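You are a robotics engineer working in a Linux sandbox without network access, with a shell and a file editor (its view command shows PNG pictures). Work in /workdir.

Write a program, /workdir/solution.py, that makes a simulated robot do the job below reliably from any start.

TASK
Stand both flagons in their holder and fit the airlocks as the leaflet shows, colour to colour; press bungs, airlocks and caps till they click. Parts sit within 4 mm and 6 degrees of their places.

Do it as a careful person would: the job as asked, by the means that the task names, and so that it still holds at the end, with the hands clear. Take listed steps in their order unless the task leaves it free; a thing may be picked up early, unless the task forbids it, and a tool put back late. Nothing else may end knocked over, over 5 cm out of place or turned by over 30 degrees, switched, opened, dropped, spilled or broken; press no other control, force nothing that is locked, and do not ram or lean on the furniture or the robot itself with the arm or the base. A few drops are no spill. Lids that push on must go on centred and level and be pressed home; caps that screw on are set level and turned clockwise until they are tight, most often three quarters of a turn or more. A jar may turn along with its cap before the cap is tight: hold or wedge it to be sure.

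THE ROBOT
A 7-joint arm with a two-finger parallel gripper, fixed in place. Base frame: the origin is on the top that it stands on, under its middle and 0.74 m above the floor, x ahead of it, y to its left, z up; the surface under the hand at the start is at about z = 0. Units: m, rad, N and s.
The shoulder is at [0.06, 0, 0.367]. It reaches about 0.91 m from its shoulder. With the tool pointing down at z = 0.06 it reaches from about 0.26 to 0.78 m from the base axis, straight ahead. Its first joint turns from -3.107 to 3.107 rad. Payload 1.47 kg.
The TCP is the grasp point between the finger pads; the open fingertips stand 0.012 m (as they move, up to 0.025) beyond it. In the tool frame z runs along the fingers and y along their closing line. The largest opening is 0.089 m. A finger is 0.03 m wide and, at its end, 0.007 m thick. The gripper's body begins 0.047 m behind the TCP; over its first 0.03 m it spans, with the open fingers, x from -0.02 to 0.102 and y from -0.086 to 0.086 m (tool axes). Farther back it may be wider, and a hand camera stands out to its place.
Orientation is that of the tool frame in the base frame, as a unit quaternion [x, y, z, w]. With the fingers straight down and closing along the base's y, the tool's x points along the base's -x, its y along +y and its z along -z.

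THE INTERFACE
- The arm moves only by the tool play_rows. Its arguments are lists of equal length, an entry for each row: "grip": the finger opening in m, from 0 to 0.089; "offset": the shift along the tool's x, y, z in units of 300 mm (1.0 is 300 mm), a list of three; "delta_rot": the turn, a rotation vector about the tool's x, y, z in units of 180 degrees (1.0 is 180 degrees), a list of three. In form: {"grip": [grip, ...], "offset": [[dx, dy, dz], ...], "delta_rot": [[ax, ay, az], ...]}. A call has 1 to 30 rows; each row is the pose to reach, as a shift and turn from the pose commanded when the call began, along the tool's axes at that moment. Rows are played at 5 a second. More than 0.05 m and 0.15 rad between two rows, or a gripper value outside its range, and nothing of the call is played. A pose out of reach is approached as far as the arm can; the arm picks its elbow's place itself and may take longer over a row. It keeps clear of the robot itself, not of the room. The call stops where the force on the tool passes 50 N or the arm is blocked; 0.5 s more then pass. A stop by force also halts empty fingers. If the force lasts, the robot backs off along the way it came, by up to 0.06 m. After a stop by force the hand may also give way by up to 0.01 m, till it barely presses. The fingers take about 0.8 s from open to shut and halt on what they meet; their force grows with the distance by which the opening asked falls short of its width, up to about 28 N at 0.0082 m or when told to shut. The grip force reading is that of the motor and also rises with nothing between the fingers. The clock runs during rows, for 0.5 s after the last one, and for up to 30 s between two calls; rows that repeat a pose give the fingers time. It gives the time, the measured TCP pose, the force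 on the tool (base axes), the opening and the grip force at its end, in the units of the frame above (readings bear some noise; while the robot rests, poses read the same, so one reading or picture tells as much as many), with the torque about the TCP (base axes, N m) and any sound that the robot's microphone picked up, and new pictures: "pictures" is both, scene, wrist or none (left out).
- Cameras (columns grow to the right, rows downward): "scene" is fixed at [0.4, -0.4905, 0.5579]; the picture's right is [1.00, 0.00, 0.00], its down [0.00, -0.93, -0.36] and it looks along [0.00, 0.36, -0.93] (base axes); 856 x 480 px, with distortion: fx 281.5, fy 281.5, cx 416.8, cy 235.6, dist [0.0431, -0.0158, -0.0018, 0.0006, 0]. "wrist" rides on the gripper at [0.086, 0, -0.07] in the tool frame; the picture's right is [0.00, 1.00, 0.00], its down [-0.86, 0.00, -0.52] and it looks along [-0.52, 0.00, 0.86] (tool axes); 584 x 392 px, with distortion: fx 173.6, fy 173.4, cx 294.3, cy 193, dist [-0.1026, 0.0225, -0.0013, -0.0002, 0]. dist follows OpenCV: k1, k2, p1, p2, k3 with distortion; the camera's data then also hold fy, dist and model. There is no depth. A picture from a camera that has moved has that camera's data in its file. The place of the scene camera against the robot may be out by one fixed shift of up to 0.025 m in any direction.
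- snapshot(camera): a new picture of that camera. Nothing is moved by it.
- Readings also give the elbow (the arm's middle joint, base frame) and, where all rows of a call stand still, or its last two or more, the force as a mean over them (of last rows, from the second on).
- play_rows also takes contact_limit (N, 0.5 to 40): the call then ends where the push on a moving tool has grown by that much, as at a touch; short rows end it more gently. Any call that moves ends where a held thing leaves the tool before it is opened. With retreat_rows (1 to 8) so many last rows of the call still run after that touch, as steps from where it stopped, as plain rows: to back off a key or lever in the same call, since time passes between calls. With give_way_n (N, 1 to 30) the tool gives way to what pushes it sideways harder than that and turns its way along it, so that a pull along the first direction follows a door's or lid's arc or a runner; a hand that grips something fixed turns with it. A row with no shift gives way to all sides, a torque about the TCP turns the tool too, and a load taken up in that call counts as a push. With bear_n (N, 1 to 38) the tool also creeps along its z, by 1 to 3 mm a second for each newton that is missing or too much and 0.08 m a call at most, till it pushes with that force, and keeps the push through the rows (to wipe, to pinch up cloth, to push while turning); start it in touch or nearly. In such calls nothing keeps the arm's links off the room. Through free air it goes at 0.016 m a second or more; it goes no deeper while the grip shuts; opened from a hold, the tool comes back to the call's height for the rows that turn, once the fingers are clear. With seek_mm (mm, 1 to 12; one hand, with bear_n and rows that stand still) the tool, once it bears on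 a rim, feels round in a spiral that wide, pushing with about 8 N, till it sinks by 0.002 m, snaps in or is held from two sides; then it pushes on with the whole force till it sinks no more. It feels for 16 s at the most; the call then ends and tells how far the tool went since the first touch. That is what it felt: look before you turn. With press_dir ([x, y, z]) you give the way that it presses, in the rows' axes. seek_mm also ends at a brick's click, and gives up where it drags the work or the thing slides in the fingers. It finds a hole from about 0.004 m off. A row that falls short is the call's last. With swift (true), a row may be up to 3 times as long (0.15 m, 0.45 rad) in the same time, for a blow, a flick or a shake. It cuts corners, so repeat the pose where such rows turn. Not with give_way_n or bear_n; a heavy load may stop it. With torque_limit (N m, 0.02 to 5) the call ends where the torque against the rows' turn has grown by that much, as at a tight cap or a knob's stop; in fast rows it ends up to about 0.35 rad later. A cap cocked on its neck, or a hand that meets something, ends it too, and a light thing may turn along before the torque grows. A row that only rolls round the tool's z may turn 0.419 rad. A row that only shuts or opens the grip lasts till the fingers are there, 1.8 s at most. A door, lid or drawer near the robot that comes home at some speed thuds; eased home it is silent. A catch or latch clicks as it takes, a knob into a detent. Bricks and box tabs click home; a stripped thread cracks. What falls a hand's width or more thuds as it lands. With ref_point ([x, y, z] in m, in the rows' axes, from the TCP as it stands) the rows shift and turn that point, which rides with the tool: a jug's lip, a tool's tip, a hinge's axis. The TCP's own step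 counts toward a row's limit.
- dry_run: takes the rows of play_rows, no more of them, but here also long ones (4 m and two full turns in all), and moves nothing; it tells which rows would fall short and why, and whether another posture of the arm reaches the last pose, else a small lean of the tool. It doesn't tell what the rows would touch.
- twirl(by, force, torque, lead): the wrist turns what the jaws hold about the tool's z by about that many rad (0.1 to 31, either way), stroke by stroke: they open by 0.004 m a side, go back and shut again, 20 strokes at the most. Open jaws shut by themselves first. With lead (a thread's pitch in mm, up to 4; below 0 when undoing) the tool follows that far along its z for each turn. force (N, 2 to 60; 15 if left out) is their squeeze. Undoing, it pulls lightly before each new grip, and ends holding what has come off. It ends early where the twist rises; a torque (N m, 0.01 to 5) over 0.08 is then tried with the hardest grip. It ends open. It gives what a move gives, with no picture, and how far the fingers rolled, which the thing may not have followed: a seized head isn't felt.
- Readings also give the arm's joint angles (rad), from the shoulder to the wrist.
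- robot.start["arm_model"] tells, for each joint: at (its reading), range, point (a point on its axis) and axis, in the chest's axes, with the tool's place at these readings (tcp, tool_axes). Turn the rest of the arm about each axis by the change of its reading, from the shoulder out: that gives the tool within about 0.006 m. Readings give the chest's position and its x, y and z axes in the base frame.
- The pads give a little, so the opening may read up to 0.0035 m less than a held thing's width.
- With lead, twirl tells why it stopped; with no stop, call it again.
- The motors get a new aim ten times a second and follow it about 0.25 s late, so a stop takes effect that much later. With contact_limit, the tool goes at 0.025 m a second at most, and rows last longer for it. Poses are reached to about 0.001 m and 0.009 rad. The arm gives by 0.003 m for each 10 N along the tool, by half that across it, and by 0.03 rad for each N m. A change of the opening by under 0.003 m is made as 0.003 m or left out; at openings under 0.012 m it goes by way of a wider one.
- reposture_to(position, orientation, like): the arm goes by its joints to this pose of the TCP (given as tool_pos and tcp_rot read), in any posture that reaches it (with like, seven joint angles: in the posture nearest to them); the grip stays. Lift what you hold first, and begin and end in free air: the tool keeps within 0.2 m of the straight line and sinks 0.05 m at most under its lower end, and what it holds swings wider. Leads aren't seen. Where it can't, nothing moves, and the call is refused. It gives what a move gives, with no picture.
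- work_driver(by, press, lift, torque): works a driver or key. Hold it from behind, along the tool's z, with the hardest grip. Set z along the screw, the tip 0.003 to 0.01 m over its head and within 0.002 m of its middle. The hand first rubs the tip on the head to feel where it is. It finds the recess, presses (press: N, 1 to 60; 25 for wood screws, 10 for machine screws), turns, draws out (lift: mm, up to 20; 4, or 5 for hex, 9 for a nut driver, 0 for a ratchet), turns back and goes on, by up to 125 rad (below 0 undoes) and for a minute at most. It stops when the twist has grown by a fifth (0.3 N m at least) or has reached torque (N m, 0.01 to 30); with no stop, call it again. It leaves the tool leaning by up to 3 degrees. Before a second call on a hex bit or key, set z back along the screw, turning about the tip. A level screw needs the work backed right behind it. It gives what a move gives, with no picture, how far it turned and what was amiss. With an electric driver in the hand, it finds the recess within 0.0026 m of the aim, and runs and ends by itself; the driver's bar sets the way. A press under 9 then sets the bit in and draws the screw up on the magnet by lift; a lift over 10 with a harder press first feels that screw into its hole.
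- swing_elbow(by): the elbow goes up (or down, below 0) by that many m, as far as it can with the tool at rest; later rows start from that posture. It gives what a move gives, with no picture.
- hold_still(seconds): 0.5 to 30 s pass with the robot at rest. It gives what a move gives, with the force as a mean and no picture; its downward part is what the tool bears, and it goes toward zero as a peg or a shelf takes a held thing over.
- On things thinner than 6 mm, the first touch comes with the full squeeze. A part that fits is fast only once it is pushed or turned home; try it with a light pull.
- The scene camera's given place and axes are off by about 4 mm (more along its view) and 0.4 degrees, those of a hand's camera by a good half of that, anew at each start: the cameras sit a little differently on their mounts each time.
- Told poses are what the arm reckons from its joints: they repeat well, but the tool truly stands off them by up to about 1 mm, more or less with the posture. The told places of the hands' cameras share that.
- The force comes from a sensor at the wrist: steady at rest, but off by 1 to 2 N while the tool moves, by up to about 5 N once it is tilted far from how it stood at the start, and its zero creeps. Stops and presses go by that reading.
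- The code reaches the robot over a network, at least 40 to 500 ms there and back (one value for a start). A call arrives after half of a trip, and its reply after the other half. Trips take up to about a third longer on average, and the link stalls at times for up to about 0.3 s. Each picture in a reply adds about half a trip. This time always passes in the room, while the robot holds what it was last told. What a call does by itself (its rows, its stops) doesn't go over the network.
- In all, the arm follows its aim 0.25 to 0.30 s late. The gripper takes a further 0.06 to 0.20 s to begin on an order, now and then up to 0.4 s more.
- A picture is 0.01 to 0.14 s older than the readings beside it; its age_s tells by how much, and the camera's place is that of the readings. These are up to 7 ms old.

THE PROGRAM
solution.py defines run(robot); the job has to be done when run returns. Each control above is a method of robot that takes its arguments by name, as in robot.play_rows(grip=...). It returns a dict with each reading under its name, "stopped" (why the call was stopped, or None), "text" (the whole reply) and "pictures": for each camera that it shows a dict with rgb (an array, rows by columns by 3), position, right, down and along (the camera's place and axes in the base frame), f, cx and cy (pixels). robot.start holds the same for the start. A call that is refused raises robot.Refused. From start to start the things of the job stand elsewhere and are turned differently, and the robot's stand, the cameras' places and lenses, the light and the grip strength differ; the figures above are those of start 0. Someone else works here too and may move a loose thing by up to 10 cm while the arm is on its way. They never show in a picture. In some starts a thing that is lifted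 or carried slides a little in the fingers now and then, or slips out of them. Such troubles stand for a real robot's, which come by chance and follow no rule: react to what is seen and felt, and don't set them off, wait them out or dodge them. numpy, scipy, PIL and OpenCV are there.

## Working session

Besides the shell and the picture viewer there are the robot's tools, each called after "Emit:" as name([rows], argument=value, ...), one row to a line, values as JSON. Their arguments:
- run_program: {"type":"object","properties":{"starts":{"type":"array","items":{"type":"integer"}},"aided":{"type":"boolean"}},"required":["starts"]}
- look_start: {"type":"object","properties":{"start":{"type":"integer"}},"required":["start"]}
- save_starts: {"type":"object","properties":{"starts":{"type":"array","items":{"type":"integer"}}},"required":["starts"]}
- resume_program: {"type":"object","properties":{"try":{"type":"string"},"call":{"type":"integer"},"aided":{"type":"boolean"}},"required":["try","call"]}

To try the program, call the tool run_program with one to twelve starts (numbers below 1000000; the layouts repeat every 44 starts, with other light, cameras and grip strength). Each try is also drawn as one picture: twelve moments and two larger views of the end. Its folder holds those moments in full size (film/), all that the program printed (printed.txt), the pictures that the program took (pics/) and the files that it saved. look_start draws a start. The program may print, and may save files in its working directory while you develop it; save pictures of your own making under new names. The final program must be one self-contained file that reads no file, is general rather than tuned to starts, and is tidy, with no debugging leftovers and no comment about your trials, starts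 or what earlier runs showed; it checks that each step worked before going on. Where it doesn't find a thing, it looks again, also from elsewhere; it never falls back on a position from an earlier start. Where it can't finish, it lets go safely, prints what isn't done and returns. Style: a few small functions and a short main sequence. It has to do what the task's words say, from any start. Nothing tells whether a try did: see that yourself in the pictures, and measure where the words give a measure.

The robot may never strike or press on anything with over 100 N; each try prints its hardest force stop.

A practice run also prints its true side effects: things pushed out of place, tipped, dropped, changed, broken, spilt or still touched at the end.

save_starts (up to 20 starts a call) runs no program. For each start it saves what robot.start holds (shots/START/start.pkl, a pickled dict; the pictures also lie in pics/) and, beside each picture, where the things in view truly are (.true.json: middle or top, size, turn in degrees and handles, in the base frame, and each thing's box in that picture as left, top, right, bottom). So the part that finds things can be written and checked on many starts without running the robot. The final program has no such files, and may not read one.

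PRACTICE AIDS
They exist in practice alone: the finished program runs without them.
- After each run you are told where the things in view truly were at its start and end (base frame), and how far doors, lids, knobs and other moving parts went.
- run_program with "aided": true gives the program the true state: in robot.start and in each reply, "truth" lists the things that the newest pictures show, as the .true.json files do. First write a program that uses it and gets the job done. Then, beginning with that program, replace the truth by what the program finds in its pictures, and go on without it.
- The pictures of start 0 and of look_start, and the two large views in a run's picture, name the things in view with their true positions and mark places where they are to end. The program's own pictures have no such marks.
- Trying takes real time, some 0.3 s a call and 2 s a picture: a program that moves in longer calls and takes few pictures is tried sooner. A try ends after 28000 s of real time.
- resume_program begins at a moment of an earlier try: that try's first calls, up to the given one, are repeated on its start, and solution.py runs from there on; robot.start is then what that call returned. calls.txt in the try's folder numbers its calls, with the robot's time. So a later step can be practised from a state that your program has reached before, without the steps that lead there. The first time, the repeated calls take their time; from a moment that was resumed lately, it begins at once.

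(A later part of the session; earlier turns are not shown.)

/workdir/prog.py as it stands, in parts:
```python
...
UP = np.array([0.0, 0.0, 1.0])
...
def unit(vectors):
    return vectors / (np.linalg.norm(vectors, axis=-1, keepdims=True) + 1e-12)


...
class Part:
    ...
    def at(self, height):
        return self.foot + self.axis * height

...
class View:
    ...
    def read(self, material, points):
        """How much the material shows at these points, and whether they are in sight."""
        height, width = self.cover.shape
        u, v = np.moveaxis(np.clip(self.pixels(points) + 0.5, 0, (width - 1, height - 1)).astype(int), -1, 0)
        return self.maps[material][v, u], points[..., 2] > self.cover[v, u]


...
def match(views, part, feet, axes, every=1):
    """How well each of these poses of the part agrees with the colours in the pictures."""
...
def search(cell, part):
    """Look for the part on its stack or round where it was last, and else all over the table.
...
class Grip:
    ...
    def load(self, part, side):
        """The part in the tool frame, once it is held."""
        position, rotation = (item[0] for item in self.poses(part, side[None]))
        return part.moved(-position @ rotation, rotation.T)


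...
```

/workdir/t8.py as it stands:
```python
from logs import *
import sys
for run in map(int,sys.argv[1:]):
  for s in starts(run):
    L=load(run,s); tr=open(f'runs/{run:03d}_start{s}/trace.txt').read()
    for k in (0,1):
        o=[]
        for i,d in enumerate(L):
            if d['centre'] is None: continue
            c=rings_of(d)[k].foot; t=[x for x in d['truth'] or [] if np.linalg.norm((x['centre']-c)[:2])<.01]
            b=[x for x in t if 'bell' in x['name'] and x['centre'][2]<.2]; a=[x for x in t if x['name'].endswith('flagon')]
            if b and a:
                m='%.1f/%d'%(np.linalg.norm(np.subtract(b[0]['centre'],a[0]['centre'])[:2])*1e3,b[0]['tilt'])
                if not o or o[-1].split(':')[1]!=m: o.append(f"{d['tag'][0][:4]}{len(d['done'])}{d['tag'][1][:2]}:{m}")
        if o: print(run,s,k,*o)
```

Emit:
run_program(starts=[765705,691023,888059,932512,354665,355371,45832,78041,69726,177146,431182,928443], aided=true)

```text
start 765705: the program ran to its end; ended at 639 s after 342 calls; force stops 0; side effects: none; picture: runs/051_start765705/film.png
truly, at the start (base frame, m): flower brew flagon middle [0.246, -0.266, 0.068], turned -154.0 degrees; airlock bell middle [0.639, -0.271, 0.016], turned 75.0 degrees; root brew flagon middle [0.729, -0.37, 0.068], turned 36.0 degrees; airlock bell middle [0.392, -0.049, 0.016], turned -137.0 degrees; yellow bung middle [0.461, -0.429, 0.014], turned -18.0 degrees; yellow airlock middle [0.37, -0.087, 0.017], turned -72.0 degrees; yellow airlock cap middle [0.657, -0.151, 0.006], turned 71.0 degrees; red bung middle [0.145, -0.23, 0.014], turned 66.0 degrees; red airlock middle [0.732, -0.137, 0.017], turned -75.0 degrees; red airlock cap middle [0.327, -0.422, 0.006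], turned -161.0 degrees
truly, at the end (base frame, m): flower brew flagon middle [0.523, -0.241, 0.08], turned -87.0 degrees; airlock bell middle [0.523, -0.24, 0.196], turned 75.0 degrees; root brew flagon middle [0.399, -0.241, 0.08], turned -39.0 degrees; yellow bung middle [0.523, -0.241, 0.147], turned -3.0 degrees; yellow airlock middle [0.523, -0.241, 0.177], turned -61.0 degrees; yellow airlock cap middle [0.523, -0.241, 0.212], turned 79.0 degrees; red bung middle [0.399, -0.241, 0.147], turned 142.0 degrees; red airlock middle [0.399, -0.241, 0.177], turned -135.0 degrees; red airlock cap middle [0.399, -0.241, 0.212], turned -138.0 degrees; airlock block middle [0.46, -0.367, 0.017], turned -180.0 degrees; airlock leaflet middle [0.472, -0.582, 0.133], turned 180.0 degrees
Both flagons stand in the holder with their airlocks fitted.

start 691023: the program ran to its end; ended at 622 s after 339 calls; force stops 0; side effects: none; picture: runs/051_start691023/film.png
truly, at the start (base frame, m): flower brew flagon middle [0.281, 0.182, 0.068], turned -112.0 degrees; airlock bell middle [0.559, -0.329, 0.016], turned -53.0 degrees; root brew flagon middle [0.453, -0.324, 0.068], turned 13.0 degrees; airlock bell middle [0.22, -0.036, 0.016], turned 50.0 degrees; yellow bung middle [0.458, -0.065, 0.014], turned 147.0 degrees; yellow airlock middle [0.171, -0.079, 0.017], turned 110.0 degrees; yellow airlock cap middle [0.41, -0.507, 0.006], turned -31.0 degrees; red bung middle [0.332, -0.059, 0.014], turned 35.0 degrees; red airlock middle [0.145, -0.26, 0.017], turned 99.0 degrees; red airlock cap middle [0.335, -0.443, 0.006], turned 26.0 degrees; airlock block middle [0.242, -0.267, 0.017], turned 135.0 degrees; airlock leaflet middle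 [0.109, -0.43, 0.133], turned 134.0 degrees; leaf blotter middle [0.569, -0.48, 0.016], turned -135.0 degrees
truly, at the end (base frame, m): flower brew flagon middle [0.376, -0.222, 0.08], turned 114.0 degrees; airlock bell middle [0.377, -0.222, 0.196], turned -55.0 degrees; root brew flagon middle [0.287, -0.135, 0.08], turned 140.0 degrees; airlock bell middle [0.288, -0.135, 0.196], turned 28.0 degrees; yellow bung middle [0.376, -0.222, 0.147], turned 108.0 degrees; yellow airlock middle [0.376, -0.222, 0.177], turned 117.0 degrees; yellow airlock cap middle [0.376, -0.222, 0.212], turned -61.0 degrees; red bung middle [0.287, -0.135, 0.147], turned -41.0 degrees; red airlock middle [0.287, -0.135, 0.177], turned 30.0 degrees; red airlock cap middle [0.287, -0.135, 0.212], turned -20.0 degrees; airlock block middle [0.242, -0.267, 0.017], turned 135.0 degrees; airlock leaflet middle [0.109, -0.43, 0.133], turned 134.0 degrees
Both flagons stand in the holder with their airlocks fitted.

start 888059: the program ran to its end; ended at 710 s after 363 calls; force stops 0; side effects: none; picture: runs/051_start888059/film.png
truly, at the start (base frame, m): flower brew flagon middle [0.428, -0.003, 0.068], turned 52.0 degrees; airlock bell middle [0.389, -0.319, 0.016], turned 139.0 degrees; root brew flagon middle [0.507, -0.39, 0.068], turned -59.0 degrees; airlock bell middle [0.332, 0.077, 0.016], turned 116.0 degrees; yellow bung middle [0.672, -0.185, 0.014], turned 89.0 degrees; yellow airlock middle [0.342, -0.149, 0.049], turned 49.0 degrees; yellow airlock cap middle [0.388, -0.418, 0.006], turned -116.0 degrees; red bung middle [0.212, -0.159, 0.014], turned -42.0 degrees; red airlock middle [0.275, -0.194, 0.051], turned 86.0 degrees; red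 airlock cap middle [0.496, -0.111, 0.006], turned -43.0 degrees; airlock block middle [0.294, -0.226, 0.017], turned 120.0 degrees; airlock leaflet middle [0.136, -0.387, 0.133], turned 137.0 degrees
truly, at the end (base frame, m): flower brew flagon middle [0.446, -0.222, 0.08], turned 45.0 degrees; airlock bell middle [0.355, -0.137, 0.196], turned 121.0 degrees; root brew flagon middle [0.357, -0.135, 0.08], turned -97.0 degrees; airlock bell middle [0.447, -0.222, 0.196], turned 75.0 degrees; yellow bung middle [0.446, -0.222, 0.147], turned 28.0 degrees; yellow airlock middle [0.446, -0.222, 0.177], turned 119.0 degrees; yellow airlock cap middle [0.446, -0.222, 0.212], turned -63.0 degrees; red bung middle [0.357, -0.135, 0.147], turned 14.0 degrees; red airlock middle [0.357, -0.135, 0.177], turned -178.0 degrees; red airlock cap middle [0.357, -0.135, 0.212], turned -115.0 degrees; airlock block middle [0.294, -0.226, 0.017], turned 120.0 degrees; airlock leaflet middle [0.136, -0.387, 0.133], turned 137.0 degrees
Setback: the yellow bell is not where it was.
Both flagons stand in the holder with their airlocks fitted.

start 932512: the program ran to its end; ended at 665 s after 349 calls; force stops 0; side effects: none; picture: runs/051_start932512/film.png
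truly, at the start (base frame, m): flower brew flagon middle [0.08, -0.302, 0.068], turned 92.0 degrees; airlock bell middle [0.156, -0.62, 0.016], turned -169.0 degrees; root brew flagon middle [0.048, -0.624, 0.068], turned -24.0 degrees; airlock bell middle [0.391, -0.441, 0.016], turned -26.0 degrees; yellow bung middle [0.274, -0.701, 0.014], turned 92.0 degrees; yellow airlock middle [0.287, -0.562, 0.017], turned 63.0 degrees; yellow airlock cap middle [0.424, -0.711, 0.006], turned 116.0 degrees; red bung middle [0.283, -0.167, 0.014], turned 166.0 degrees; red airlock middle [0.326, -0.254, 0.017], turned -29.0 degrees; red airlock cap middle [0.019, -0.44, 0.006], turned 2.0 degrees; airlock block middle [0.083, -0.46, 0.017], turned 90.0 degrees; airlock leaflet middle [-0.126, -0.51, 0.133], turned 92.0 degrees
truly, at the end (base frame, m): flower brew flagon middle [0.207, -0.522, 0.08], turned 152.0 degrees; root brew flagon middle [0.207, -0.398, 0.08], turned -46.0 degrees; airlock bell middle [0.211, -0.523, 0.196], turned -57.0 degrees; yellow bung middle [0.207, -0.522, 0.147], turned 55.0 degrees; yellow airlock middle [0.207, -0.522, 0.177], turned 5.0 degrees; yellow airlock cap middle [0.207, -0.522, 0.212], turned 71.0 degrees; red bung middle [0.207, -0.398, 0.147], turned 106.0 degrees; red airlock middle [0.207, -0.398, 0.177], turned -29.0 degrees; red airlock cap middle [0.207, -0.398, 0.212], turned 2.0 degrees; airlock block middle [0.083, -0.46, 0.017], turned 90.0 degrees; airlock leaflet middle [-0.126, -0.51, 0.133], turned 92.0 degrees
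Both flagons stand in the holder with their airlocks fitted.

start 354665: the program ran to its end; ended at 755 s after 397 calls; force stops 0; side effects: none; picture: runs/051_start354665/film.png
truly, at the start (base frame, m): flower brew flagon middle [0.812, 0.235, 0.068], turned -6.0 degrees; airlock bell middle [0.449, 0.418, 0.016], turned -76.0 degrees; root brew flagon middle [0.258, 0.235, 0.068], turned 116.0 degrees; airlock bell middle [0.73, 0.398, 0.016], turned 75.0 degrees; yellow bung middle [0.357, 0.274, 0.014], turned 149.0 degrees; yellow airlock middle [0.82, 0.156, 0.017], turned 169.0 degrees; yellow airlock cap middle [0.442, 0.081, 0.006], turned 134.0 degrees; red bung middle [0.721, 0.085, 0.014], turned 154.0 degrees; red airlock middle [0.449, 0.343, 0.016], turned 55.0 degrees; red airlock cap middle [0.541, 0.091, 0.006], turned 37.0 degrees
truly, at the end (base frame, m): flower brew flagon middle [0.479, 0.242, 0.08], turned 16.0 degrees; airlock bell middle [0.602, 0.242, 0.196], turned -121.0 degrees; root brew flagon middle [0.602, 0.242, 0.08], turned 32.0 degrees; airlock bell middle [0.476, 0.245, 0.196], turned 19.0 degrees; yellow bung middle [0.479, 0.242, 0.147], turned 120.0 degrees; yellow airlock middle [0.479, 0.242, 0.177], turned 102.0 degrees; yellow airlock cap middle [0.479, 0.242, 0.212], turned 179.0 degrees; red bung middle [0.602, 0.242, 0.147], turned -169.0 degrees; red airlock middle [0.602, 0.242, 0.177], turned 16.0 degrees; red airlock cap middle [0.602, 0.242, 0.212], turned 74.0 degrees; airlock block middle [0.54, 0.367, 0.017], turned 0.0 degrees; airlock leaflet middle [0.569, 0.58, 0.133], turned -2.0 degrees
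Setback: the red bell does not sit in its place.
Both flagons stand in the holder with their airlocks fitted.

start 355371: the program ran to its end; ended at 625 s after 345 calls; force stops 0; side effects: none; picture: runs/051_start355371/film.png
truly, at the start (base frame, m): flower brew flagon middle [0.19, -0.126, 0.068], turned 113.0 degrees; airlock bell middle [0.299, -0.414, 0.016], turned 16.0 degrees; root brew flagon middle [0.149, -0.621, 0.068], turned -57.0 degrees; airlock bell middle [0.031, -0.248, 0.016], turned 144.0 degrees; yellow bung middle [0.395, -0.575, 0.014], turned -84.0 degrees; yellow airlock middle [0.18, -0.554, 0.017], turned 94.0 degrees; yellow airlock cap middle [0.023, -0.475, 0.006], turned 177.0 degrees; red bung middle [0.381, -0.258, 0.014], turned -44.0 degrees; red airlock middle [0.148, -0.255, 0.027], turned -131.0 degrees; red airlock cap middle [0.089, -0.468, 0.006], turned 126.0 degrees; airlock block middle [0.083, -0.36, 0.017], turned 90.0 degrees
truly, at the end (base frame, m): flower brew flagon middle [0.208, -0.421, 0.08], turned 151.0 degrees; root brew flagon middle [0.208, -0.297, 0.08], turned 25.0 degrees; airlock bell middle [0.209, -0.298, 0.196], turned -166.0 degrees; yellow bung middle [0.208, -0.421, 0.147], turned -75.0 degrees; yellow airlock middle [0.208, -0.421, 0.177], turned -166.0 degrees; yellow airlock cap middle [0.208, -0.421, 0.212], turned -138.0 degrees; red bung middle [0.208, -0.297, 0.147], turned -66.0 degrees; red airlock middle [0.208, -0.297, 0.177], turned 3.0 degrees; red airlock cap middle [0.208, -0.297, 0.212], turned 99.0 degrees; airlock block middle [0.083, -0.36, 0.017], turned 90.0 degrees; airlock leaflet middle [-0.121, -0.36, 0.133], turned 90.0 degrees
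Setback: the yellow bung is not where it was.
Both flagons stand in the holder with their airlocks fitted.

start 45832: the program ran to its end; ended at 688 s after 345 calls; force stops 0; side effects: none; picture: runs/051_start45832/film.png
truly, at the start (base frame, m): flower brew flagon middle [0.269, -0.319, 0.068], turned -49.0 degrees; airlock bell middle [0.276, -0.412, 0.016], turned 137.0 degrees; root brew flagon middle [0.158, -0.664, 0.068], turned -102.0 degrees; airlock bell middle [0.036, -0.195, 0.016], turned 119.0 degrees; yellow bung middle [0.225, -0.547, 0.014], turned 77.0 degrees; yellow airlock middle [-0.059, -0.672, 0.017], turned -155.0 degrees; yellow airlock cap middle [0.184, -0.477, 0.006], turned 130.0 degrees; red bung middle [0.31, -0.149, 0.014], turned 75.0 degrees; red airlock middle [0.012, -0.533, 0.017], turned -24.0 degrees; red airlock cap middle [0.07, -0.655, 0.006], turned -95.0 degrees; airlock block middle [-0.017, -0.41, 0.017], turned 90.0 degrees; airlock leaflet middle [-0.216, -0.4, 0.133], turned 94.0 degrees; leaf blotter middle [0.063, -0.792, 0.016], turned 180.0 degrees; short slatted rest middle [0.063, -0.835, 0.007], turned 90.0 degrees; corrugated card middle [0.063, -0.878, 0.016], turned 180.0 degrees
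truly, at the end (base frame, m): flower brew flagon middle [0.108, -0.473, 0.08], turned -65.0 degrees; root brew flagon middle [0.108, -0.347, 0.08], turned -103.0 degrees; yellow bung middle [0.108, -0.473, 0.147], turned 36.0 degrees; yellow airlock middle [0.108, -0.473, 0.177], turned -179.0 degrees; yellow airlock cap middle [0.108, -0.473, 0.212], turned 130.0 degrees; red bung middle [0.108, -0.347, 0.147], turned 75.0 degrees; red airlock middle [0.108, -0.347, 0.177], turned 32.0 degrees; red airlock cap middle [0.108, -0.347, 0.212], turned -118.0 degrees; airlock block middle [-0.017, -0.41, 0.017], turned 90.0 degrees; airlock leaflet middle [-0.216, -0.4, 0.133], turned 94.0 degrees
Setback: the red cap is not where it was.
Both flagons stand in the holder with their airlocks fitted.

start 78041: the program ran to its end; ended at 701 s after 343 calls; force stops 0; side effects: none; picture: runs/051_start78041/film.png
truly, at the start (base frame, m): flower brew flagon middle [0.788, 0.273, 0.068], turned -30.0 degrees; airlock bell middle [0.508, 0.121, 0.016], turned 0.0 degrees; root brew flagon middle [0.365, 0.327, 0.068], turned -125.0 degrees; airlock bell middle [0.87, 0.163, 0.016], turned 66.0 degrees; yellow bung middle [0.278, 0.189, 0.014], turned 78.0 degrees; yellow airlock middle [0.266, 0.385, 0.017], turned -53.0 degrees; yellow airlock cap middle [0.491, 0.045, 0.006], turned -37.0 degrees; red bung middle [0.564, 0.1, 0.014], turned -97.0 degrees; red airlock middle [0.745, 0.15, 0.017], turned 69.0 degrees; red airlock cap middle [0.645, 0.371, 0.006], turned 169.0 degrees; airlock block middle [0.54, 0.367, 0.017], turned 0.0 degrees; airlock leaflet middle [0.556, 0.533, 0.133], turned -4.0 degrees; leaf blotter middle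 [0.158, 0.287, 0.016], turned 90.0 degrees; short slatted rest middle [0.115, 0.287, 0.007], turned 0.0 degrees
truly, at the end (base frame, m): flower brew flagon middle [0.477, 0.242, 0.08], turned -30.0 degrees; airlock bell middle [0.477, 0.242, 0.196], turned 45.0 degrees; root brew flagon middle [0.602, 0.241, 0.08], turned -56.0 degrees; airlock bell middle [0.601, 0.24, 0.196], turned 10.0 degrees; yellow bung middle [0.477, 0.242, 0.147], turned 102.0 degrees; yellow airlock middle [0.477, 0.242, 0.177], turned -76.0 degrees; yellow airlock cap middle [0.477, 0.242, 0.212], turned 16.0 degrees; red bung middle [0.602, 0.241, 0.147], turned -66.0 degrees; red airlock middle [0.602, 0.241, 0.177], turned 120.0 degrees; red airlock cap middle [0.602, 0.241, 0.212], turned 131.0 degrees; airlock block middle [0.54, 0.367, 0.017], turned 0.0 degrees; airlock leaflet middle [0.556, 0.533, 0.133], turned -4.0 degrees
Setback: the red flagon is not where it was.
Both flagons stand in the holder with their airlocks fitted.

start 69726: the program ran to its end; ended at 723 s after 374 calls; force stops 0; side effects: none; picture: runs/051_start69726/film.png
truly, at the start (base frame, m): flower brew flagon middle [0.231, -0.194, 0.068], turned -57.0 degrees; airlock bell middle [0.538, -0.079, 0.016], turned 67.0 degrees; root brew flagon middle [0.663, -0.299, 0.068], turned -124.0 degrees; airlock bell middle [0.402, -0.013, 0.016], turned -94.0 degrees; yellow bung middle [0.491, -0.445, 0.014], turned 133.0 degrees; yellow airlock middle [0.316, -0.131, 0.017], turned 142.0 degrees; yellow airlock cap middle [0.633, -0.449, 0.006], turned -118.0 degrees; red bung middle [0.288, 0.004, 0.014], turned 88.0 degrees; red airlock middle [0.49, -0.277, 0.049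], turned -10.0 degrees; red airlock cap middle [0.474, -0.115, 0.006], turned 150.0 degrees; airlock block middle [0.349, -0.302, 0.017], turned 135.0 degrees
truly, at the end (base frame, m): flower brew flagon middle [0.481, -0.258, 0.08], turned -86.0 degrees; root brew flagon middle [0.393, -0.171, 0.08], turned -177.0 degrees; yellow bung middle [0.481, -0.258, 0.147], turned 150.0 degrees; yellow airlock middle [0.481, -0.258, 0.177], turned 33.0 degrees; yellow airlock cap middle [0.481, -0.258, 0.212], turned -73.0 degrees; red bung middle [0.393, -0.171, 0.147], turned 89.0 degrees; red airlock middle [0.393, -0.171, 0.177], turned -5.0 degrees; red airlock cap middle [0.393, -0.171, 0.212], turned 128.0 degrees; airlock block middle [0.349, -0.302, 0.017], turned 135.0 degrees; airlock leaflet middle [0.296, -0.52, 0.133], turned 136.0 degrees
Both flagons stand in the holder with their airlocks fitted.

start 177146: the program ran to its end; ended at 732 s after 358 calls; force stops 0; side effects: none; picture: runs/051_start177146/film.png
truly, at the start (base frame, m): flower brew flagon middle [0.206, -0.244, 0.068], turned 70.0 degrees; airlock bell middle [0.193, -0.763, 0.016], turned -107.0 degrees; root brew flagon middle [0.347, -0.618, 0.068], turned 49.0 degrees; airlock bell middle [0.241, -0.129, 0.016], turned 11.0 degrees; yellow bung middle [0.311, -0.386, 0.014], turned -54.0 degrees; yellow airlock middle [0.314, -0.231, 0.017], turned 134.0 degrees; yellow airlock cap middle [0.21, -0.653, 0.006], turned -66.0 degrees; red bung middle [0.13, -0.339, 0.014], turned -118.0 degrees; red airlock middle [0.297, -0.3, 0.017], turned -100.0 degrees; red airlock cap middle [0.057, -0.305, 0.006], turned -54.0 degrees; airlock block middle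 [0.083, -0.46, 0.017], turned 90.0 degrees
truly, at the end (base frame, m): flower brew flagon middle [0.208, -0.523, 0.08], turned 107.0 degrees; airlock bell middle [0.208, -0.523, 0.196], turned -62.0 degrees; root brew flagon middle [0.207, -0.397, 0.08], turned -26.0 degrees; yellow bung middle [0.208, -0.523, 0.147], turned -91.0 degrees; yellow airlock middle [0.208, -0.523, 0.177], turned 17.0 degrees; yellow airlock cap middle [0.208, -0.523, 0.212], turned -35.0 degrees; red bung middle [0.207, -0.397, 0.147], turned -96.0 degrees; red airlock middle [0.207, -0.397, 0.177], turned -163.0 degrees; red airlock cap middle [0.207, -0.397, 0.212], turned -53.0 degrees; airlock block middle [0.083, -0.46, 0.017], turned 90.0 degrees; airlock leaflet middle [-0.101, -0.471, 0.133], turned 92.0 degrees
Both flagons stand in the holder with their airlocks fitted.

start 431182: the program ran to its end; ended at 832 s after 371 calls; force stops 0; side effects: none; picture: runs/051_start431182/film.png
truly, at the start (base frame, m): flower brew flagon middle [0.237, -0.136, 0.068], turned 174.0 degrees; airlock bell middle [0.483, 0.331, 0.016], turned -154.0 degrees; root brew flagon middle [0.626, 0.26, 0.068], turned 70.0 degrees; airlock bell middle [0.286, 0.008, 0.016], turned -21.0 degrees; yellow bung middle [0.754, 0.13, 0.014], turned -99.0 degrees; yellow airlock middle [0.401, 0.17, 0.017], turned -151.0 degrees; yellow airlock cap middle [0.434, 0.39, 0.006], turned 94.0 degrees; red bung middle [0.417, -0.073, 0.014], turned 122.0 degrees; red airlock middle [0.48, 0.036, 0.017], turned -47.0 degrees; red airlock cap middle [0.286, 0.161, 0.006], turned 44.0 degrees
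truly, at the end (base frame, m): flower brew flagon middle [0.471, 0.127, 0.08], turned 174.0 degrees; airlock bell middle [0.47, 0.127, 0.196], turned 166.0 degrees; root brew flagon middle [0.382, 0.039, 0.08], turned -5.0 degrees; airlock bell middle [0.384, 0.036, 0.196], turned -3.0 degrees; yellow bung middle [0.471, 0.127, 0.147], turned -140.0 degrees; yellow airlock middle [0.471, 0.127, 0.177], turned 134.0 degrees; yellow airlock cap middle [0.471, 0.127, 0.212], turned 67.0 degrees; red bung middle [0.382, 0.039, 0.147], turned 121.0 degrees; red airlock middle [0.382, 0.039, 0.177], turned 16.0 degrees; red airlock cap middle [0.382, 0.039, 0.212], turned 28.0 degrees; airlock block middle [0.514, -0.005, 0.017], turned -135.0 degrees; airlock leaflet middle [0.611, -0.143, 0.133], turned -135.0 degrees
Both flagons stand in the holder with their airlocks fitted.

start 928443: the program ran to its end; ended at 761 s after 365 calls; force stops 0; side effects: none; picture: runs/051_start928443/film.png
truly, at the start (base frame, m): flower brew flagon middle [0.248, -0.049, 0.068], turned 128.0 degrees; airlock bell middle [0.441, -0.538, 0.016], turned -165.0 degrees; root brew flagon middle [0.599, -0.233, 0.068], turned -23.0 degrees; airlock bell middle [0.359, -0.094, 0.016], turned 86.0 degrees; yellow bung middle [0.441, -0.421, 0.014], turned 28.0 degrees; yellow airlock middle [0.334, -0.284, 0.016], turned -142.0 degrees; yellow airlock cap middle [0.469, -0.14, 0.006], turned 54.0 degrees; red bung middle [0.23, -0.252, 0.014], turned -140.0 degrees; red airlock middle [0.334, -0.423, 0.017], turned 117.0 degrees; red airlock cap middle [0.34, -0.008, 0.006], turned 173.0 degrees
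truly, at the end (base frame, m): flower brew flagon middle [0.446, -0.292, 0.08], turned 30.0 degrees; airlock bell middle [0.356, -0.209, 0.196], turned 160.0 degrees; root brew flagon middle [0.358, -0.206, 0.08], turned -83.0 degrees; airlock bell middle [0.447, -0.294, 0.196], turned 35.0 degrees; yellow bung middle [0.446, -0.292, 0.147], turned 14.0 degrees; yellow airlock middle [0.446, -0.292, 0.177], turned 105.0 degrees; yellow airlock cap middle [0.446, -0.292, 0.212], turned -23.0 degrees; red bung middle [0.358, -0.206, 0.147], turned -147.0 degrees; red airlock middle [0.358, -0.206, 0.177], turned 44.0 degrees; red airlock cap middle [0.358, -0.206, 0.212], turned 98.0 degrees; airlock block middle [0.327, -0.344, 0.017], turned 134.0 degrees; airlock leaflet middle [0.169, -0.481, 0.133], turned 135.0 degrees
Setback: the yellow cap is not where it was.
Both flagons stand in the holder with their airlocks fitted.
```

```bash
cd /workdir && timeout 280 python3 t8.py 51 48 | cut -c1-120; for s in 932512 354665 431182 928443; do echo == $s; grep -E "^(choose_grip|refine|sight_load|sight_mouth|align|inspect|!!|pick|insert).*(bell|airlock)|^sight_" runs/051_start$s/trace.txt | tac | awk '/pick yellow bell ok/{f++} {print} f&&/choose_grip yellow bell/{exit}' | tac | grep -v "^refine\|cap" | head -14 | cut -c1-150; done
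```

```text
51 45832 0 insp6fi:1.0/0 insp8fi:0.0/0
51 45832 1 insp7fi:2.2/0
51 69726 0 insp6fi:1.0/0 insp8fi:1.4/0
51 69726 1 insp7fi:1.0/0 insp9fi:1.4/0
51 78041 0 insp6fi:0.0/0
51 78041 1 insp7fi:1.4/0
51 177146 0 insp6fi:0.0/0
51 177146 1 insp7fi:1.4/0
51 354665 0 insp6fi:4.2/1 insp8pr:3.6/0 insp8fi:4.2/0
51 354665 1 insp7fi:0.0/0
51 355371 0 insp6fi:1.0/0
51 355371 1 insp7fi:1.4/0
51 431182 0 insp6fi:1.0/0
51 431182 1 insp7fi:3.6/0 insp9pr:3.6/2 insp9fi:3.6/1
51 691023 0 insp6fi:1.0/0
51 691023 1 insp7fi:1.0/0
51 765705 0 insp6fi:1.0/0
51 765705 1 insp7fi:1.4/0
51 888059 0 insp6fi:1.4/0 insp8fi:1.0/0
51 888059 1 insp7fi:1.4/0 insp9pr:2.8/0
51 928443 0 insp6fi:1.0/0 insp8pr:1.4/0 insp8fi:2.2/0
51 928443 1 insp7fi:1.4/0 insp9fi:3.6/0
51 932512 0 insp6fi:4.0/1 clos7pi:3.2/4 insp7fi:4.0/1 clos8pi:4.0/2 clos8pi:3.2/5 inse8fi:4.0/1 insp8fi:4.1/2 clos9pi:3.
51 932512 1 insp7fi:0.0/0
48 72497 0 insp6fi:1.4/0 look8lo:1.0/0 insp8fi:2.2/0
48 72497 1 look7lo:2.2/0
48 105589 0 look6lo:2.0/0
48 338897 0 look6lo:2.2/0
48 338897 1 look7lo:1.0/0 insp9pr:2.2/0
48 456236 0 insp6fi:2.0/0
48 701228 0 look6lo:4.2/0 look6lo:2.8/2 look6lo:3.6/1 insp8pr:2.8/2 insp8fi:3.2/1 clos9pi:3.2/2 clos9pi:3.2/1
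48 701228 1 look7lo:0.0/0
48 793037 0 insp6fi:3.0/0
48 793037 1 look7lo:3.2/1 look7lo:3.6/0 look9lo:3.2/2 inse9in:3.2/1 insp9fi:3.2/0
48 964888 0 insp6fi:3.2/1 inse8in:3.6/0
48 964888 1 look7lo:1.4/0
== 932512
choose_grip yellow bell lean 0 flip 1 low 0.02 play 0.022 cost 0.1
pick yellow bell ok
sight_load [ 208.2 -521.9  248.9] [ 0.2  0.2 57.3] err [0.2 0.2 0.9] truetilt 0
align yellow airlock 0.61 [ 207.2 -521.7  140. ]
sight_mouth [ 207.2 -521.7  140. ] err [0.2 0.3 0. ] truetilt 0
insert yellow bell ok
inspect yellow bell ok [ 207.2 -521.7  180. ] [0. 0. 1.] err [-3.8  0.3  0. ] truetilt 1
choose_grip red bell lean 15 flip 1 low 0.02 play 0.022 cost 0.6
choose_grip red bell lean 15 flip 1 low 0.02 play 0.022 cost 0.6
pick red bell ok
sight_load [ 206.3 -399.4  249.9] [-0.1  0.1 57.3] err [ 0.2 -0.4  0.9] truetilt 0
align red airlock 0.39 [ 207.2 -398.5  140. ]
sight_mouth [ 207.2 -398.5  140. ] err [ 0.2 -0.5  0. ] truetilt 0
insert red bell ok
== 354665
choose_grip yellow bell lean 30 flip -1 low 0.02 play 0.022 cost 2.3
pick yellow bell ok
sight_load [479.1 243.  251.1] [-0.   0.1 57.3] err [ 3.1 -4.   1.1] truetilt 0
align yellow airlock 0.81 [480.2 240.7 140. ]
sight_mouth [480.2 240.7 140. ] err [ 1.2 -1.3  0. ] truetilt 0
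insert yellow bell ok
inspect yellow bell ok [480.2 240.7 180. ] [0. 0. 1.] err [ 4.2 -4.3  0. ] truetilt 1
choose_grip red bell lean 0 flip 1 low 0.02 play 0.022 cost 0.1
choose_grip red bell lean 0 flip 1 low 0.02 play 0.022 cost 0.1
pick red bell ok
sight_load [603.2 241.3 248.7] [-0.   0.2 57.3] err [0.2 0.3 0.7] truetilt 0
align red airlock 0.57 [602.6 241.5 140. ]
sight_mouth [602.6 241.5 140. ] err [ 0.6 -0.5  0. ] truetilt 0
insert red bell ok
== 431182
choose_grip yellow bell lean 0 flip 1 low 0.02 play 0.022 cost 0.2
pick yellow bell ok
sight_load [471.5 129.9 251.7] [-0.1  0.3 57.3] err [-0.5  1.   1.7] truetilt 0
align yellow airlock 0.75 [470.1 128.4 140. ]
sight_mouth [470.1 128.4 140. ] err [-0.9  1.4  0. ] truetilt 0
insert yellow bell ok
inspect yellow bell ok [470.1 128.4 180. ] [0. 0. 1.] err [0.1 1.4 0. ] truetilt 0
choose_grip red bell lean 45 flip -1 low 0.02 play 0.022 cost 1.9
choose_grip red bell lean 45 flip -1 low 0.02 play 0.022 cost 1.9
pick red bell ok
sight_load [381.9  38.5 248.9] [ 0.  -0.  57.3] err [-0.1  3.5  0.9] truetilt 0
align red airlock 0.43 [382.3  39.7 140. ]
sight_mouth [382.3  39.7 140. ] err [0.3 0.7 0. ] truetilt 0
insert red bell ok
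== 928443
choose_grip yellow bell lean 0 flip 1 low 0.02 play 0.022 cost 1.8
pick yellow bell ok
sight_load [ 447.3 -291.3  248.7] [-0.1 -0.1 57.3] err [-0.8 -0.3  0.7] truetilt 0
align yellow airlock 0.59 [ 446.1 -293.2  140. ]
sight_mouth [ 446.1 -293.2  140. ] err [-0.9 -1.2  0. ] truetilt 0
insert yellow bell ok
inspect yellow bell ok [ 446.1 -293.2  180. ] [0. 0. 1.] err [-0.9 -0.2  0. ] truetilt 0
choose_grip red bell lean 0 flip 1 low 0.02 play 0.022 cost 0.2
choose_grip red bell lean 0 flip 1 low 0.02 play 0.022 cost 0.2
pick red bell ok
sight_load [ 359.4 -205.7  250.2] [ 0.1  0.2 57.3] err [-0.6  1.4  1.2] truetilt 0
align red airlock 0.53 [ 356.7 -205.7  140. ]
sight_mouth [ 356.7 -205.7  140. ] err [-1.3  0.3  0. ] truetilt 0
insert red bell ok
```

```bash
cd /workdir && cat > t43.py <<'E'
"bell: error before grip, in hand, after release, by grip"
import glob,re,numpy as np
rows=[]
num=lambda s:np.array(s.split(),float)
for f in sorted(glob.glob('runs/0[345]*/trace.txt')):
    run=int(f[5:8]); s=int(f.split('start')[1].split('/')[0])
    if run<39 or run in (41,46,47,48): continue
    T=open(f).read().splitlines()
    for n,l in enumerate(T):
        m=re.match(r'insert (\w+) bell ok',l)
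        if not m: continue
        back=lambda p:next((k,x) for k in range(n,0,-1) if (x:=re.match(p,T[k])))
        k,_=back(r'pick \w+ bell ok')
        g=[x for t in T[:k] if (x:=re.match(r'choose_grip \w+ bell lean (\d+) flip (-?1) low (\S+)',t))][-1]
        r=[x for t in T[:k] if (x:=re.match(r'refine \w+ bell n1 .*err \[(.*?)\] truetilt (\d+)',t))][-2]
        h=[x for t in T[k:n] if (x:=re.match(r'sight_load .*err \[(.*?)\]',t))]
        e=[x for t in T[n:n+14] if (x:=re.match(r'inspect \w+ bell ok .*err \[(.*?)\]',t))]
        z=[float(x[1].split()[2]) for t in T[k:n] if (x:=re.match(r'\s+\d+ shift (?:let_in|bring) p \[(.*?)\]',t))]
        if h and e: rows.append((float(g[3]),int(g[1]),int(g[2]),int(r[2]),np.hypot(*num(r[1])[:2]),np.hypot(*num(h[0][1])[:2]),np.hypot(*num(e[0][1])[:2]),z[-2]-z[-1],run,s))
from itertools import groupby
for key,G in groupby(sorted(rows),key=lambda r:r[:4] if r[1] else r[:2]):
    G=np.array(list(G)); print(key,'n',len(G),*['%s %.1f/%.1f'%(n,np.median(G[:,c]),G[:,c].max()) for n,c in (('| before',4),('| hand',5),('| end',6))],'| descent %.0f..%.0f'%(G[:,7].min(),G[:,7].max()))
for r in rows:
    if r[6]>2.9: print(*np.round(r[:8],3),*r[8:])
E
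python3 t43.py; grep -n -B12 -A3 "insert yellow bell ok" runs/051_start932512/trace.txt | cut -c1-150
```

```text
(0.02, 0) n 24 | before 0.9/2.3 | hand 0.8/2.8 | end 1.2/3.8 | descent 21..24
(0.02, 15, -1, 0) n 4 | before 1.4/1.5 | hand 1.5/2.4 | end 1.6/2.4 | descent 21..24
(0.02, 15, 1, 0) n 9 | before 0.7/1.1 | hand 0.9/1.6 | end 1.0/2.1 | descent 22..24
(0.02, 30, -1, 0) n 7 | before 1.7/5.9 | hand 1.8/5.1 | end 1.8/6.0 | descent 19..24
(0.02, 30, 1, 0) n 1 | before 0.6/0.6 | hand 1.8/1.8 | end 1.8/1.8 | descent 24..24
(0.02, 45, -1, 0) n 1 | before 3.7/3.7 | hand 3.5/3.5 | end 4.1/4.1 | descent 24..24
(0.02, 45, 1, 0) n 1 | before 0.7/0.7 | hand 0.3/0.3 | end 1.5/1.5 | descent 23..23
(0.024, 0) n 37 | before 1.2/2.5 | hand 1.0/2.5 | end 1.4/3.8 | descent 26..28
(0.024, 15, -1, 0) n 12 | before 0.9/2.7 | hand 0.6/1.6 | end 0.9/3.6 | descent 25..27
(0.024, 15, 1, 0) n 10 | before 1.2/3.1 | hand 1.2/1.8 | end 1.4/3.1 | descent 26..28
(0.024, 30, -1, 0) n 4 | before 1.6/2.4 | hand 1.3/2.5 | end 1.9/3.0 | descent 24..28
(0.024, 30, 1, 0) n 1 | before 1.0/1.0 | hand 0.9/0.9 | end 1.3/1.3 | descent 26..26
(0.024, 45, -1, 0) n 7 | before 1.5/2.0 | hand 1.7/2.2 | end 2.1/2.3 | descent 26..28
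(0.024, 75, -1, 90) n 1 | before 2.0/2.0 | hand 2.4/2.4 | end 3.4/3.4 | descent 28..28
(0.024, 75, 1, 90) n 1 | before 0.6/0.6 | hand 0.8/0.8 | end 3.1/3.1 | descent 28..28
(0.024, 90, 1, 90) n 1 | before 0.2/0.2 | hand 2.8/2.8 | end 1.7/1.7 | descent 28..28
0.024 15.0 -1.0 0.0 2.663 1.581 3.068 27.4 39 981870
0.024 75.0 -1.0 90.0 2.022 2.433 3.448 28.0 40 580228
0.024 75.0 1.0 90.0 0.566 0.781 3.081 28.1 42 626994
0.024 30.0 -1.0 0.0 2.052 2.518 3.023 27.9 42 65638
0.024 15.0 -1.0 0.0 1.204 0.283 3.622 27.1 42 935687
0.024 0.0 1.0 0.0 1.0 0.922 3.808 27.0 43 162320
0.024 15.0 1.0 0.0 0.922 0.721 3.027 26.3 43 276425
0.024 15.0 1.0 0.0 1.14 1.5 3.138 27.0 45 405566
0.02 30.0 -1.0 0.0 5.903 5.061 6.011 18.8 51 354665
0.02 45.0 -1.0 0.0 3.705 3.501 4.072 23.5 51 431182
0.02 0.0 1.0 0.0 0.539 0.283 3.812 23.5 51 932512
394-pick yellow bell ok
395-  250 reposture travel p [ 302.8 -470.7  325.5] F [0.4 0.4 0.6] gap 21.6  [-1.06, 0.2, -0.03, 1.8, 0.0, 1.14, -0.78]
396-  251 reposture travel p [ 208.  -521.9  293.6] F [0.5 0.3 0.8] gap 21.6  [-1.26, 0.27, -0.04, 1.8, 0.01, 1.07, -0.78]
397-LOOK 44 insert fit
398-sight_load [ 208.2 -521.9  248.9] [ 0.2  0.2 57.3] err [0.2 0.2 0.9] truetilt 0
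399-align yellow airlock 0.61 [ 207.2 -521.7  140. ]
400-sight_mouth [ 207.2 -521.7  140. ] err [0.2 0.3 0. ] truetilt 0
401-  253 shift bring p [ 207.7 -521.5  263. ] F [0.3 0.4 0.2] gap 21.6 
402-  254 shift let_in p [ 207.6 -521.7  239.5] F [ 0.2 -0.1  1.9] gap 21.6 
403-  255 stay grip p [ 207.8 -521.5  239.3] F [0.8 1.3 3.2] gap 25.6 
404-  256 stay grip p [ 207.7 -521.7  238.9] F [0.7 1.2 2.4] gap 35.2 
405-  257 shift release p [ 207.1 -521.2  288.8] F [0.1 0.5 0.3] gap 35.6 
406:insert yellow bell ok
407-LOOK 45 inspect fit
408-lightness 0.59 0.58
409-lightness 0.86 0.84
```

```bash
cd /workdir && for s in 354665:yellow 431182:red; do grep -E "^(refine|search) ${s#*:} bell|^pick ${s#*:} bell" runs/051_start${s%:*}/trace.txt | cut -c1-120; done; cat > t44.py <<'E'
"bell: shift at release against the push on the rim; close_in error against steepness of view"
import glob,re,pickle,numpy as np
num=lambda s:np.array(s.split(),float); A=[]; B=[]
for f in sorted(glob.glob('runs/0[345]*/trace.txt')):
    run=int(f[5:8])
    if run<39 or run in (41,46,47,48): continue
    T=open(f).read().splitlines()
    for n,l in enumerate(T):
        if not re.match(r'insert (\w+) bell ok',l): continue
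        k=max(i for i in range(n) if T[i].startswith('sight_load'))
        h=re.search(r'err \[(.*?)\]',T[k]); mo=[re.search(r'err \[(.*?)\]',t) for t in T[k:n] if t.startswith('sight_mouth')]
        e=[x for t in T[n:n+14] if (x:=re.match(r'inspect \w+ bell ok .*err \[(.*?)\]',t))]
        F=[num(x[1])[2] for t in T[k:n] if (x:=re.search(r'F \[(.*?)\]',t))]
        if h and e: A.append((run>=49,max(F[-4:-1])-F[-1],np.hypot(*(num(e[0][1])-num(h[1]))[:2])))
A=np.array(A)
for new in (0,1):
    for lo,hi in ((-9,.5),(.5,1.2),(1.2,2),(2,9)):
        G=A[(A[:,0]==new)&(A[:,1]>=lo)&(A[:,1]<hi),2]
        if len(G): print('hold',24-4*new,'push',lo,hi,'n',len(G),'shift median %.1f'%np.median(G),'top',np.sort(G)[::-1][:4].round(1))
E
python3 t44.py
```

```text
refine yellow bell n8 2.2 foot [731.2 399.    0. ] tilt 0.0 err [1.2 1.  0. ] truetilt 0
refine yellow bell n1 1.7 foot [734.4 398.1   0. ] tilt 0.0 err [4.4 0.1 0. ] truetilt 0
refine yellow bell n1 1.7 foot [734.4 398.1   0. ] tilt 0.0 err [4.4 0.1 0. ] truetilt 0
refine yellow bell n1 1.4 foot [735.9 397.8   0. ] tilt 0.0 err [ 5.9 -0.2  0. ] truetilt 0
refine yellow bell n1 1.4 foot [736.2 397.8   0. ] tilt 0.0 err [ 6.2 -0.2  0. ] truetilt 0
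pick yellow bell ok
refine red bell n8 1.6 foot [482.8 332.8   0. ] tilt 0.0 err [-0.2  1.8  0. ] truetilt 0
refine red bell n8 1.9 foot [286.6   8.3   0. ] tilt 0.0 err [0.6 0.3 0. ] truetilt 0
refine red bell n1 0.8 foot [286.6   9.    0. ] tilt 0.0 err [0.6 1.  0. ] truetilt 0
refine red bell n1 0.2 foot [286.3  19.5   0. ] tilt 0.0 err [ 0.3 11.5  0. ] truetilt 0
refine red bell n1 0.4 foot [286.2  11.7   0. ] tilt 0.0 err [0.2 3.7 0. ] truetilt 0
refine red bell n1 0.3 foot [286.   14.4   0. ] tilt 0.0 err [0.  6.4 0. ] truetilt 0
pick red bell ok
hold 24 push -9 0.5 n 25 shift median 0.8 top [3.5 2.5 1.5 1.4]
hold 24 push 0.5 1.2 n 44 shift median 0.6 top [3.6 2.6 2.1 1.9]
hold 24 push 1.2 2 n 3 shift median 0.8 top [0.9 0.8 0.8]
hold 24 push 2 9 n 2 shift median 2.0 top [3.4 0.5]
hold 20 push -9 0.5 n 13 shift median 0.6 top [1.6 1.1 0.9 0.8]
hold 20 push 0.5 1.2 n 26 shift median 0.7 top [1.6 1.3 1.3 1.3]
hold 20 push 1.2 2 n 2 shift median 0.9 top [1.8 0.1]
hold 20 push 2 9 n 6 shift median 1.1 top [4.  1.5 1.1 1.1]
```

```bash
cd /workdir && cat > t45.py <<'E'
"close_in: error along the line of sight, of prior and fits, against steepness"
import glob,re,pickle,numpy as np
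from prog import *
LEN=dict(flagon=.135,bung=.027,airlock=.074,bell=.032,cap=.011)
num=lambda s:np.array(s.split(),float); A=[]
for f in sorted(glob.glob('runs/0[345]*/trace.txt')):
    run=int(f[5:8])
    if run<40 or run in (41,46,47,48): continue
    T=open(f).read().splitlines(); L=pickle.load(open(f[:-9]+'log.pkl','rb'))
    for n,l in enumerate(T):
        m=re.match(r'pick (\w+) (\w+) ok',l)
        if not m: continue
        I=[(k,int(T[k].split()[1])) for k in range(n) if T[k].startswith('LOOK')][-2:]
        row=[]; ok=True
        for k,i in I:
            d=L[i]; p=[Part(**q) for q in d['parts'] if q['kind']==m[2] and q['colour']==m[1]][0]; c=p.at(LEN[p.kind]/2)
            X=[x for x in d['truth'] or [] if x['name'].endswith(p.kind)]
            r=[re.search(r'n1 (\S+) .*err \[(.*?)\]',T[k+j]) for j in (1,2)]
            if not X or not all(r): ok=False; break
            x=min(X,key=lambda x:np.linalg.norm(c-x['centre'])); sight=unit(d['pic']['position']-p.heart); h=unit(sight*(1,1,0))
            prior=(c-x['centre'])*1e3; E=[num(q[2]) for q in r]; j=int(np.argmax([float(q[1])-.04*np.linalg.norm(e-prior) for q,e in zip(r,E)]))
            row+=[sight[2],prior@h,E[j]@h,prior@np.cross(UP,h),E[j]@np.cross(UP,h)]
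        if ok: A.append((m[2]+('/lies' if p.lies else ''),row))
pickle.dump(A,open('v/t45.pkl','wb'))
E
timeout 550 python3 t45.py; cat > t46.py <<'E'
import pickle,numpy as np
A=pickle.load(open('v/t45.pkl','rb')); rms=lambda x:'%.1f/%.1f'%(np.sqrt(np.mean(x**2)),abs(x).max())
for k in sorted({a for a,_ in A}):
    R=np.array([r for a,r in A if a==k])
    for lo,hi in ((-1,.35),(.35,.5),(.5,.65),(.65,.8),(.8,1.1)):
        G=R[(R[:,5]>=lo)&(R[:,5]<hi)]
        if len(G)>1: print(k,lo,hi,'n',len(G),'steep1 %.2f'%G[:,0].mean(),'along: prior',rms(G[:,1]),'fit1',rms(G[:,2]),'fit2',rms(G[:,7]),'bias2 %.1f'%G[:,7].mean(),'| across: prior',rms(G[:,3]),'fit2',rms(G[:,9]))
E
python3 t46.py
```

```text
airlock -1 0.35 n 9 steep1 0.53 along: prior 0.7/1.3 fit1 0.5/0.9 fit2 1.5/3.8 bias2 0.9 | across: prior 0.3/0.5 fit2 0.7/1.2
airlock 0.65 0.8 n 4 steep1 0.82 along: prior 0.4/0.7 fit1 1.3/2.0 fit2 2.4/3.3 bias2 -2.3 | across: prior 0.8/1.4 fit2 1.2/1.6
airlock 0.8 1.1 n 4 steep1 1.00 along: prior 0.6/1.0 fit1 1.0/1.8 fit2 1.2/1.7 bias2 0.9 | across: prior 0.1/0.1 fit2 0.5/1.0
airlock/lies 0.35 0.5 n 52 steep1 0.71 along: prior 0.7/1.7 fit1 1.0/3.4 fit2 1.2/4.6 bias2 -0.0 | across: prior 0.8/2.2 fit2 0.7/1.8
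airlock/lies 0.5 0.65 n 39 steep1 0.73 along: prior 0.6/1.4 fit1 0.9/1.8 fit2 1.0/2.3 bias2 0.5 | across: prior 0.6/1.7 fit2 0.8/1.8
airlock/lies 0.65 0.8 n 34 steep1 0.86 along: prior 0.7/1.7 fit1 0.7/1.5 fit2 1.0/2.2 bias2 -0.7 | across: prior 0.6/1.7 fit2 0.4/1.1
airlock/lies 0.8 1.1 n 48 steep1 0.96 along: prior 0.6/1.6 fit1 0.9/2.6 fit2 1.0/3.3 bias2 -0.5 | across: prior 0.7/2.1 fit2 0.8/1.9
bell 0.35 0.5 n 8 steep1 0.70 along: prior 0.3/0.6 fit1 0.5/1.0 fit2 1.8/3.7 bias2 -1.6 | across: prior 0.9/1.6 fit2 0.8/1.5
bell 0.5 0.65 n 11 steep1 0.78 along: prior 0.6/1.1 fit1 1.6/4.3 fit2 2.3/5.9 bias2 -1.7 | across: prior 0.8/1.6 fit2 0.5/1.1
bell 0.65 0.8 n 16 steep1 0.86 along: prior 0.6/1.4 fit1 0.6/1.3 fit2 1.0/2.3 bias2 -0.7 | across: prior 0.5/1.2 fit2 0.7/1.5
bell 0.8 1.1 n 88 steep1 0.93 along: prior 0.7/2.4 fit1 0.8/2.1 fit2 0.9/2.4 bias2 -0.7 | across: prior 0.8/1.9 fit2 0.8/3.0
bell/lies 0.65 0.8 n 2 steep1 0.84 along: prior 0.6/0.9 fit1 0.4/0.4 fit2 1.0/1.4 bias2 -0.8 | across: prior 0.7/1.0 fit2 0.4/0.5
bell/lies 0.8 1.1 n 2 steep1 0.99 along: prior 0.7/0.8 fit1 1.4/1.8 fit2 1.2/1.6 bias2 -0.7 | across: prior 0.4/0.4 fit2 0.9/1.2
bung 0.35 0.5 n 4 steep1 0.66 along: prior 1.1/2.0 fit1 1.3/2.3 fit2 2.2/3.3 bias2 -2.0 | across: prior 0.5/1.0 fit2 0.7/1.1
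bung 0.5 0.65 n 15 steep1 0.76 along: prior 0.8/1.6 fit1 0.6/1.3 fit2 0.9/1.8 bias2 -0.5 | across: prior 0.7/1.5 fit2 0.7/1.5
bung 0.65 0.8 n 24 steep1 0.84 along: prior 0.5/1.4 fit1 0.6/1.2 fit2 0.9/1.7 bias2 -0.6 | across: prior 0.6/1.4 fit2 0.6/1.0
bung 0.8 1.1 n 84 steep1 0.91 along: prior 0.8/2.0 fit1 0.7/1.8 fit2 0.9/2.1 bias2 -0.5 | across: prior 0.8/2.9 fit2 0.7/1.9
cap 0.5 0.65 n 8 steep1 0.76 along: prior 0.7/0.9 fit1 0.7/1.0 fit2 0.6/1.2 bias2 -0.1 | across: prior 0.4/1.0 fit2 0.7/1.2
cap 0.65 0.8 n 37 steep1 0.84 along: prior 0.6/1.3 fit1 0.5/1.5 fit2 0.6/1.5 bias2 0.1 | across: prior 0.7/2.2 fit2 0.6/1.9
cap 0.8 1.1 n 78 steep1 0.91 along: prior 0.7/2.4 fit1 0.5/1.3 fit2 0.6/1.4 bias2 -0.2 | across: prior 0.9/2.2 fit2 0.8/2.1
cap/lies 0.8 1.1 n 3 steep1 0.98 along: prior 0.7/0.9 fit1 1.0/1.3 fit2 1.0/1.7 bias2 -0.7 | across: prior 0.6/0.8 fit2 0.8/1.0
flagon 0.65 0.8 n 13 steep1 0.86 along: prior 0.7/1.3 fit1 0.7/1.4 fit2 0.8/1.7 bias2 -0.4 | across: prior 0.6/1.4 fit2 0.6/1.7
flagon 0.8 1.1 n 116 steep1 0.95 along: prior 0.7/2.2 fit1 0.8/1.9 fit2 1.0/2.4 bias2 -0.7 | across: prior 0.7/2.0 fit2 0.7/2.1
flagon/lies 0.35 0.5 n 2 steep1 0.64 along: prior 0.5/0.7 fit1 0.7/1.0 fit2 0.4/0.5 bias2 -0.4 | across: prior 0.3/0.3 fit2 0.5/0.7
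```

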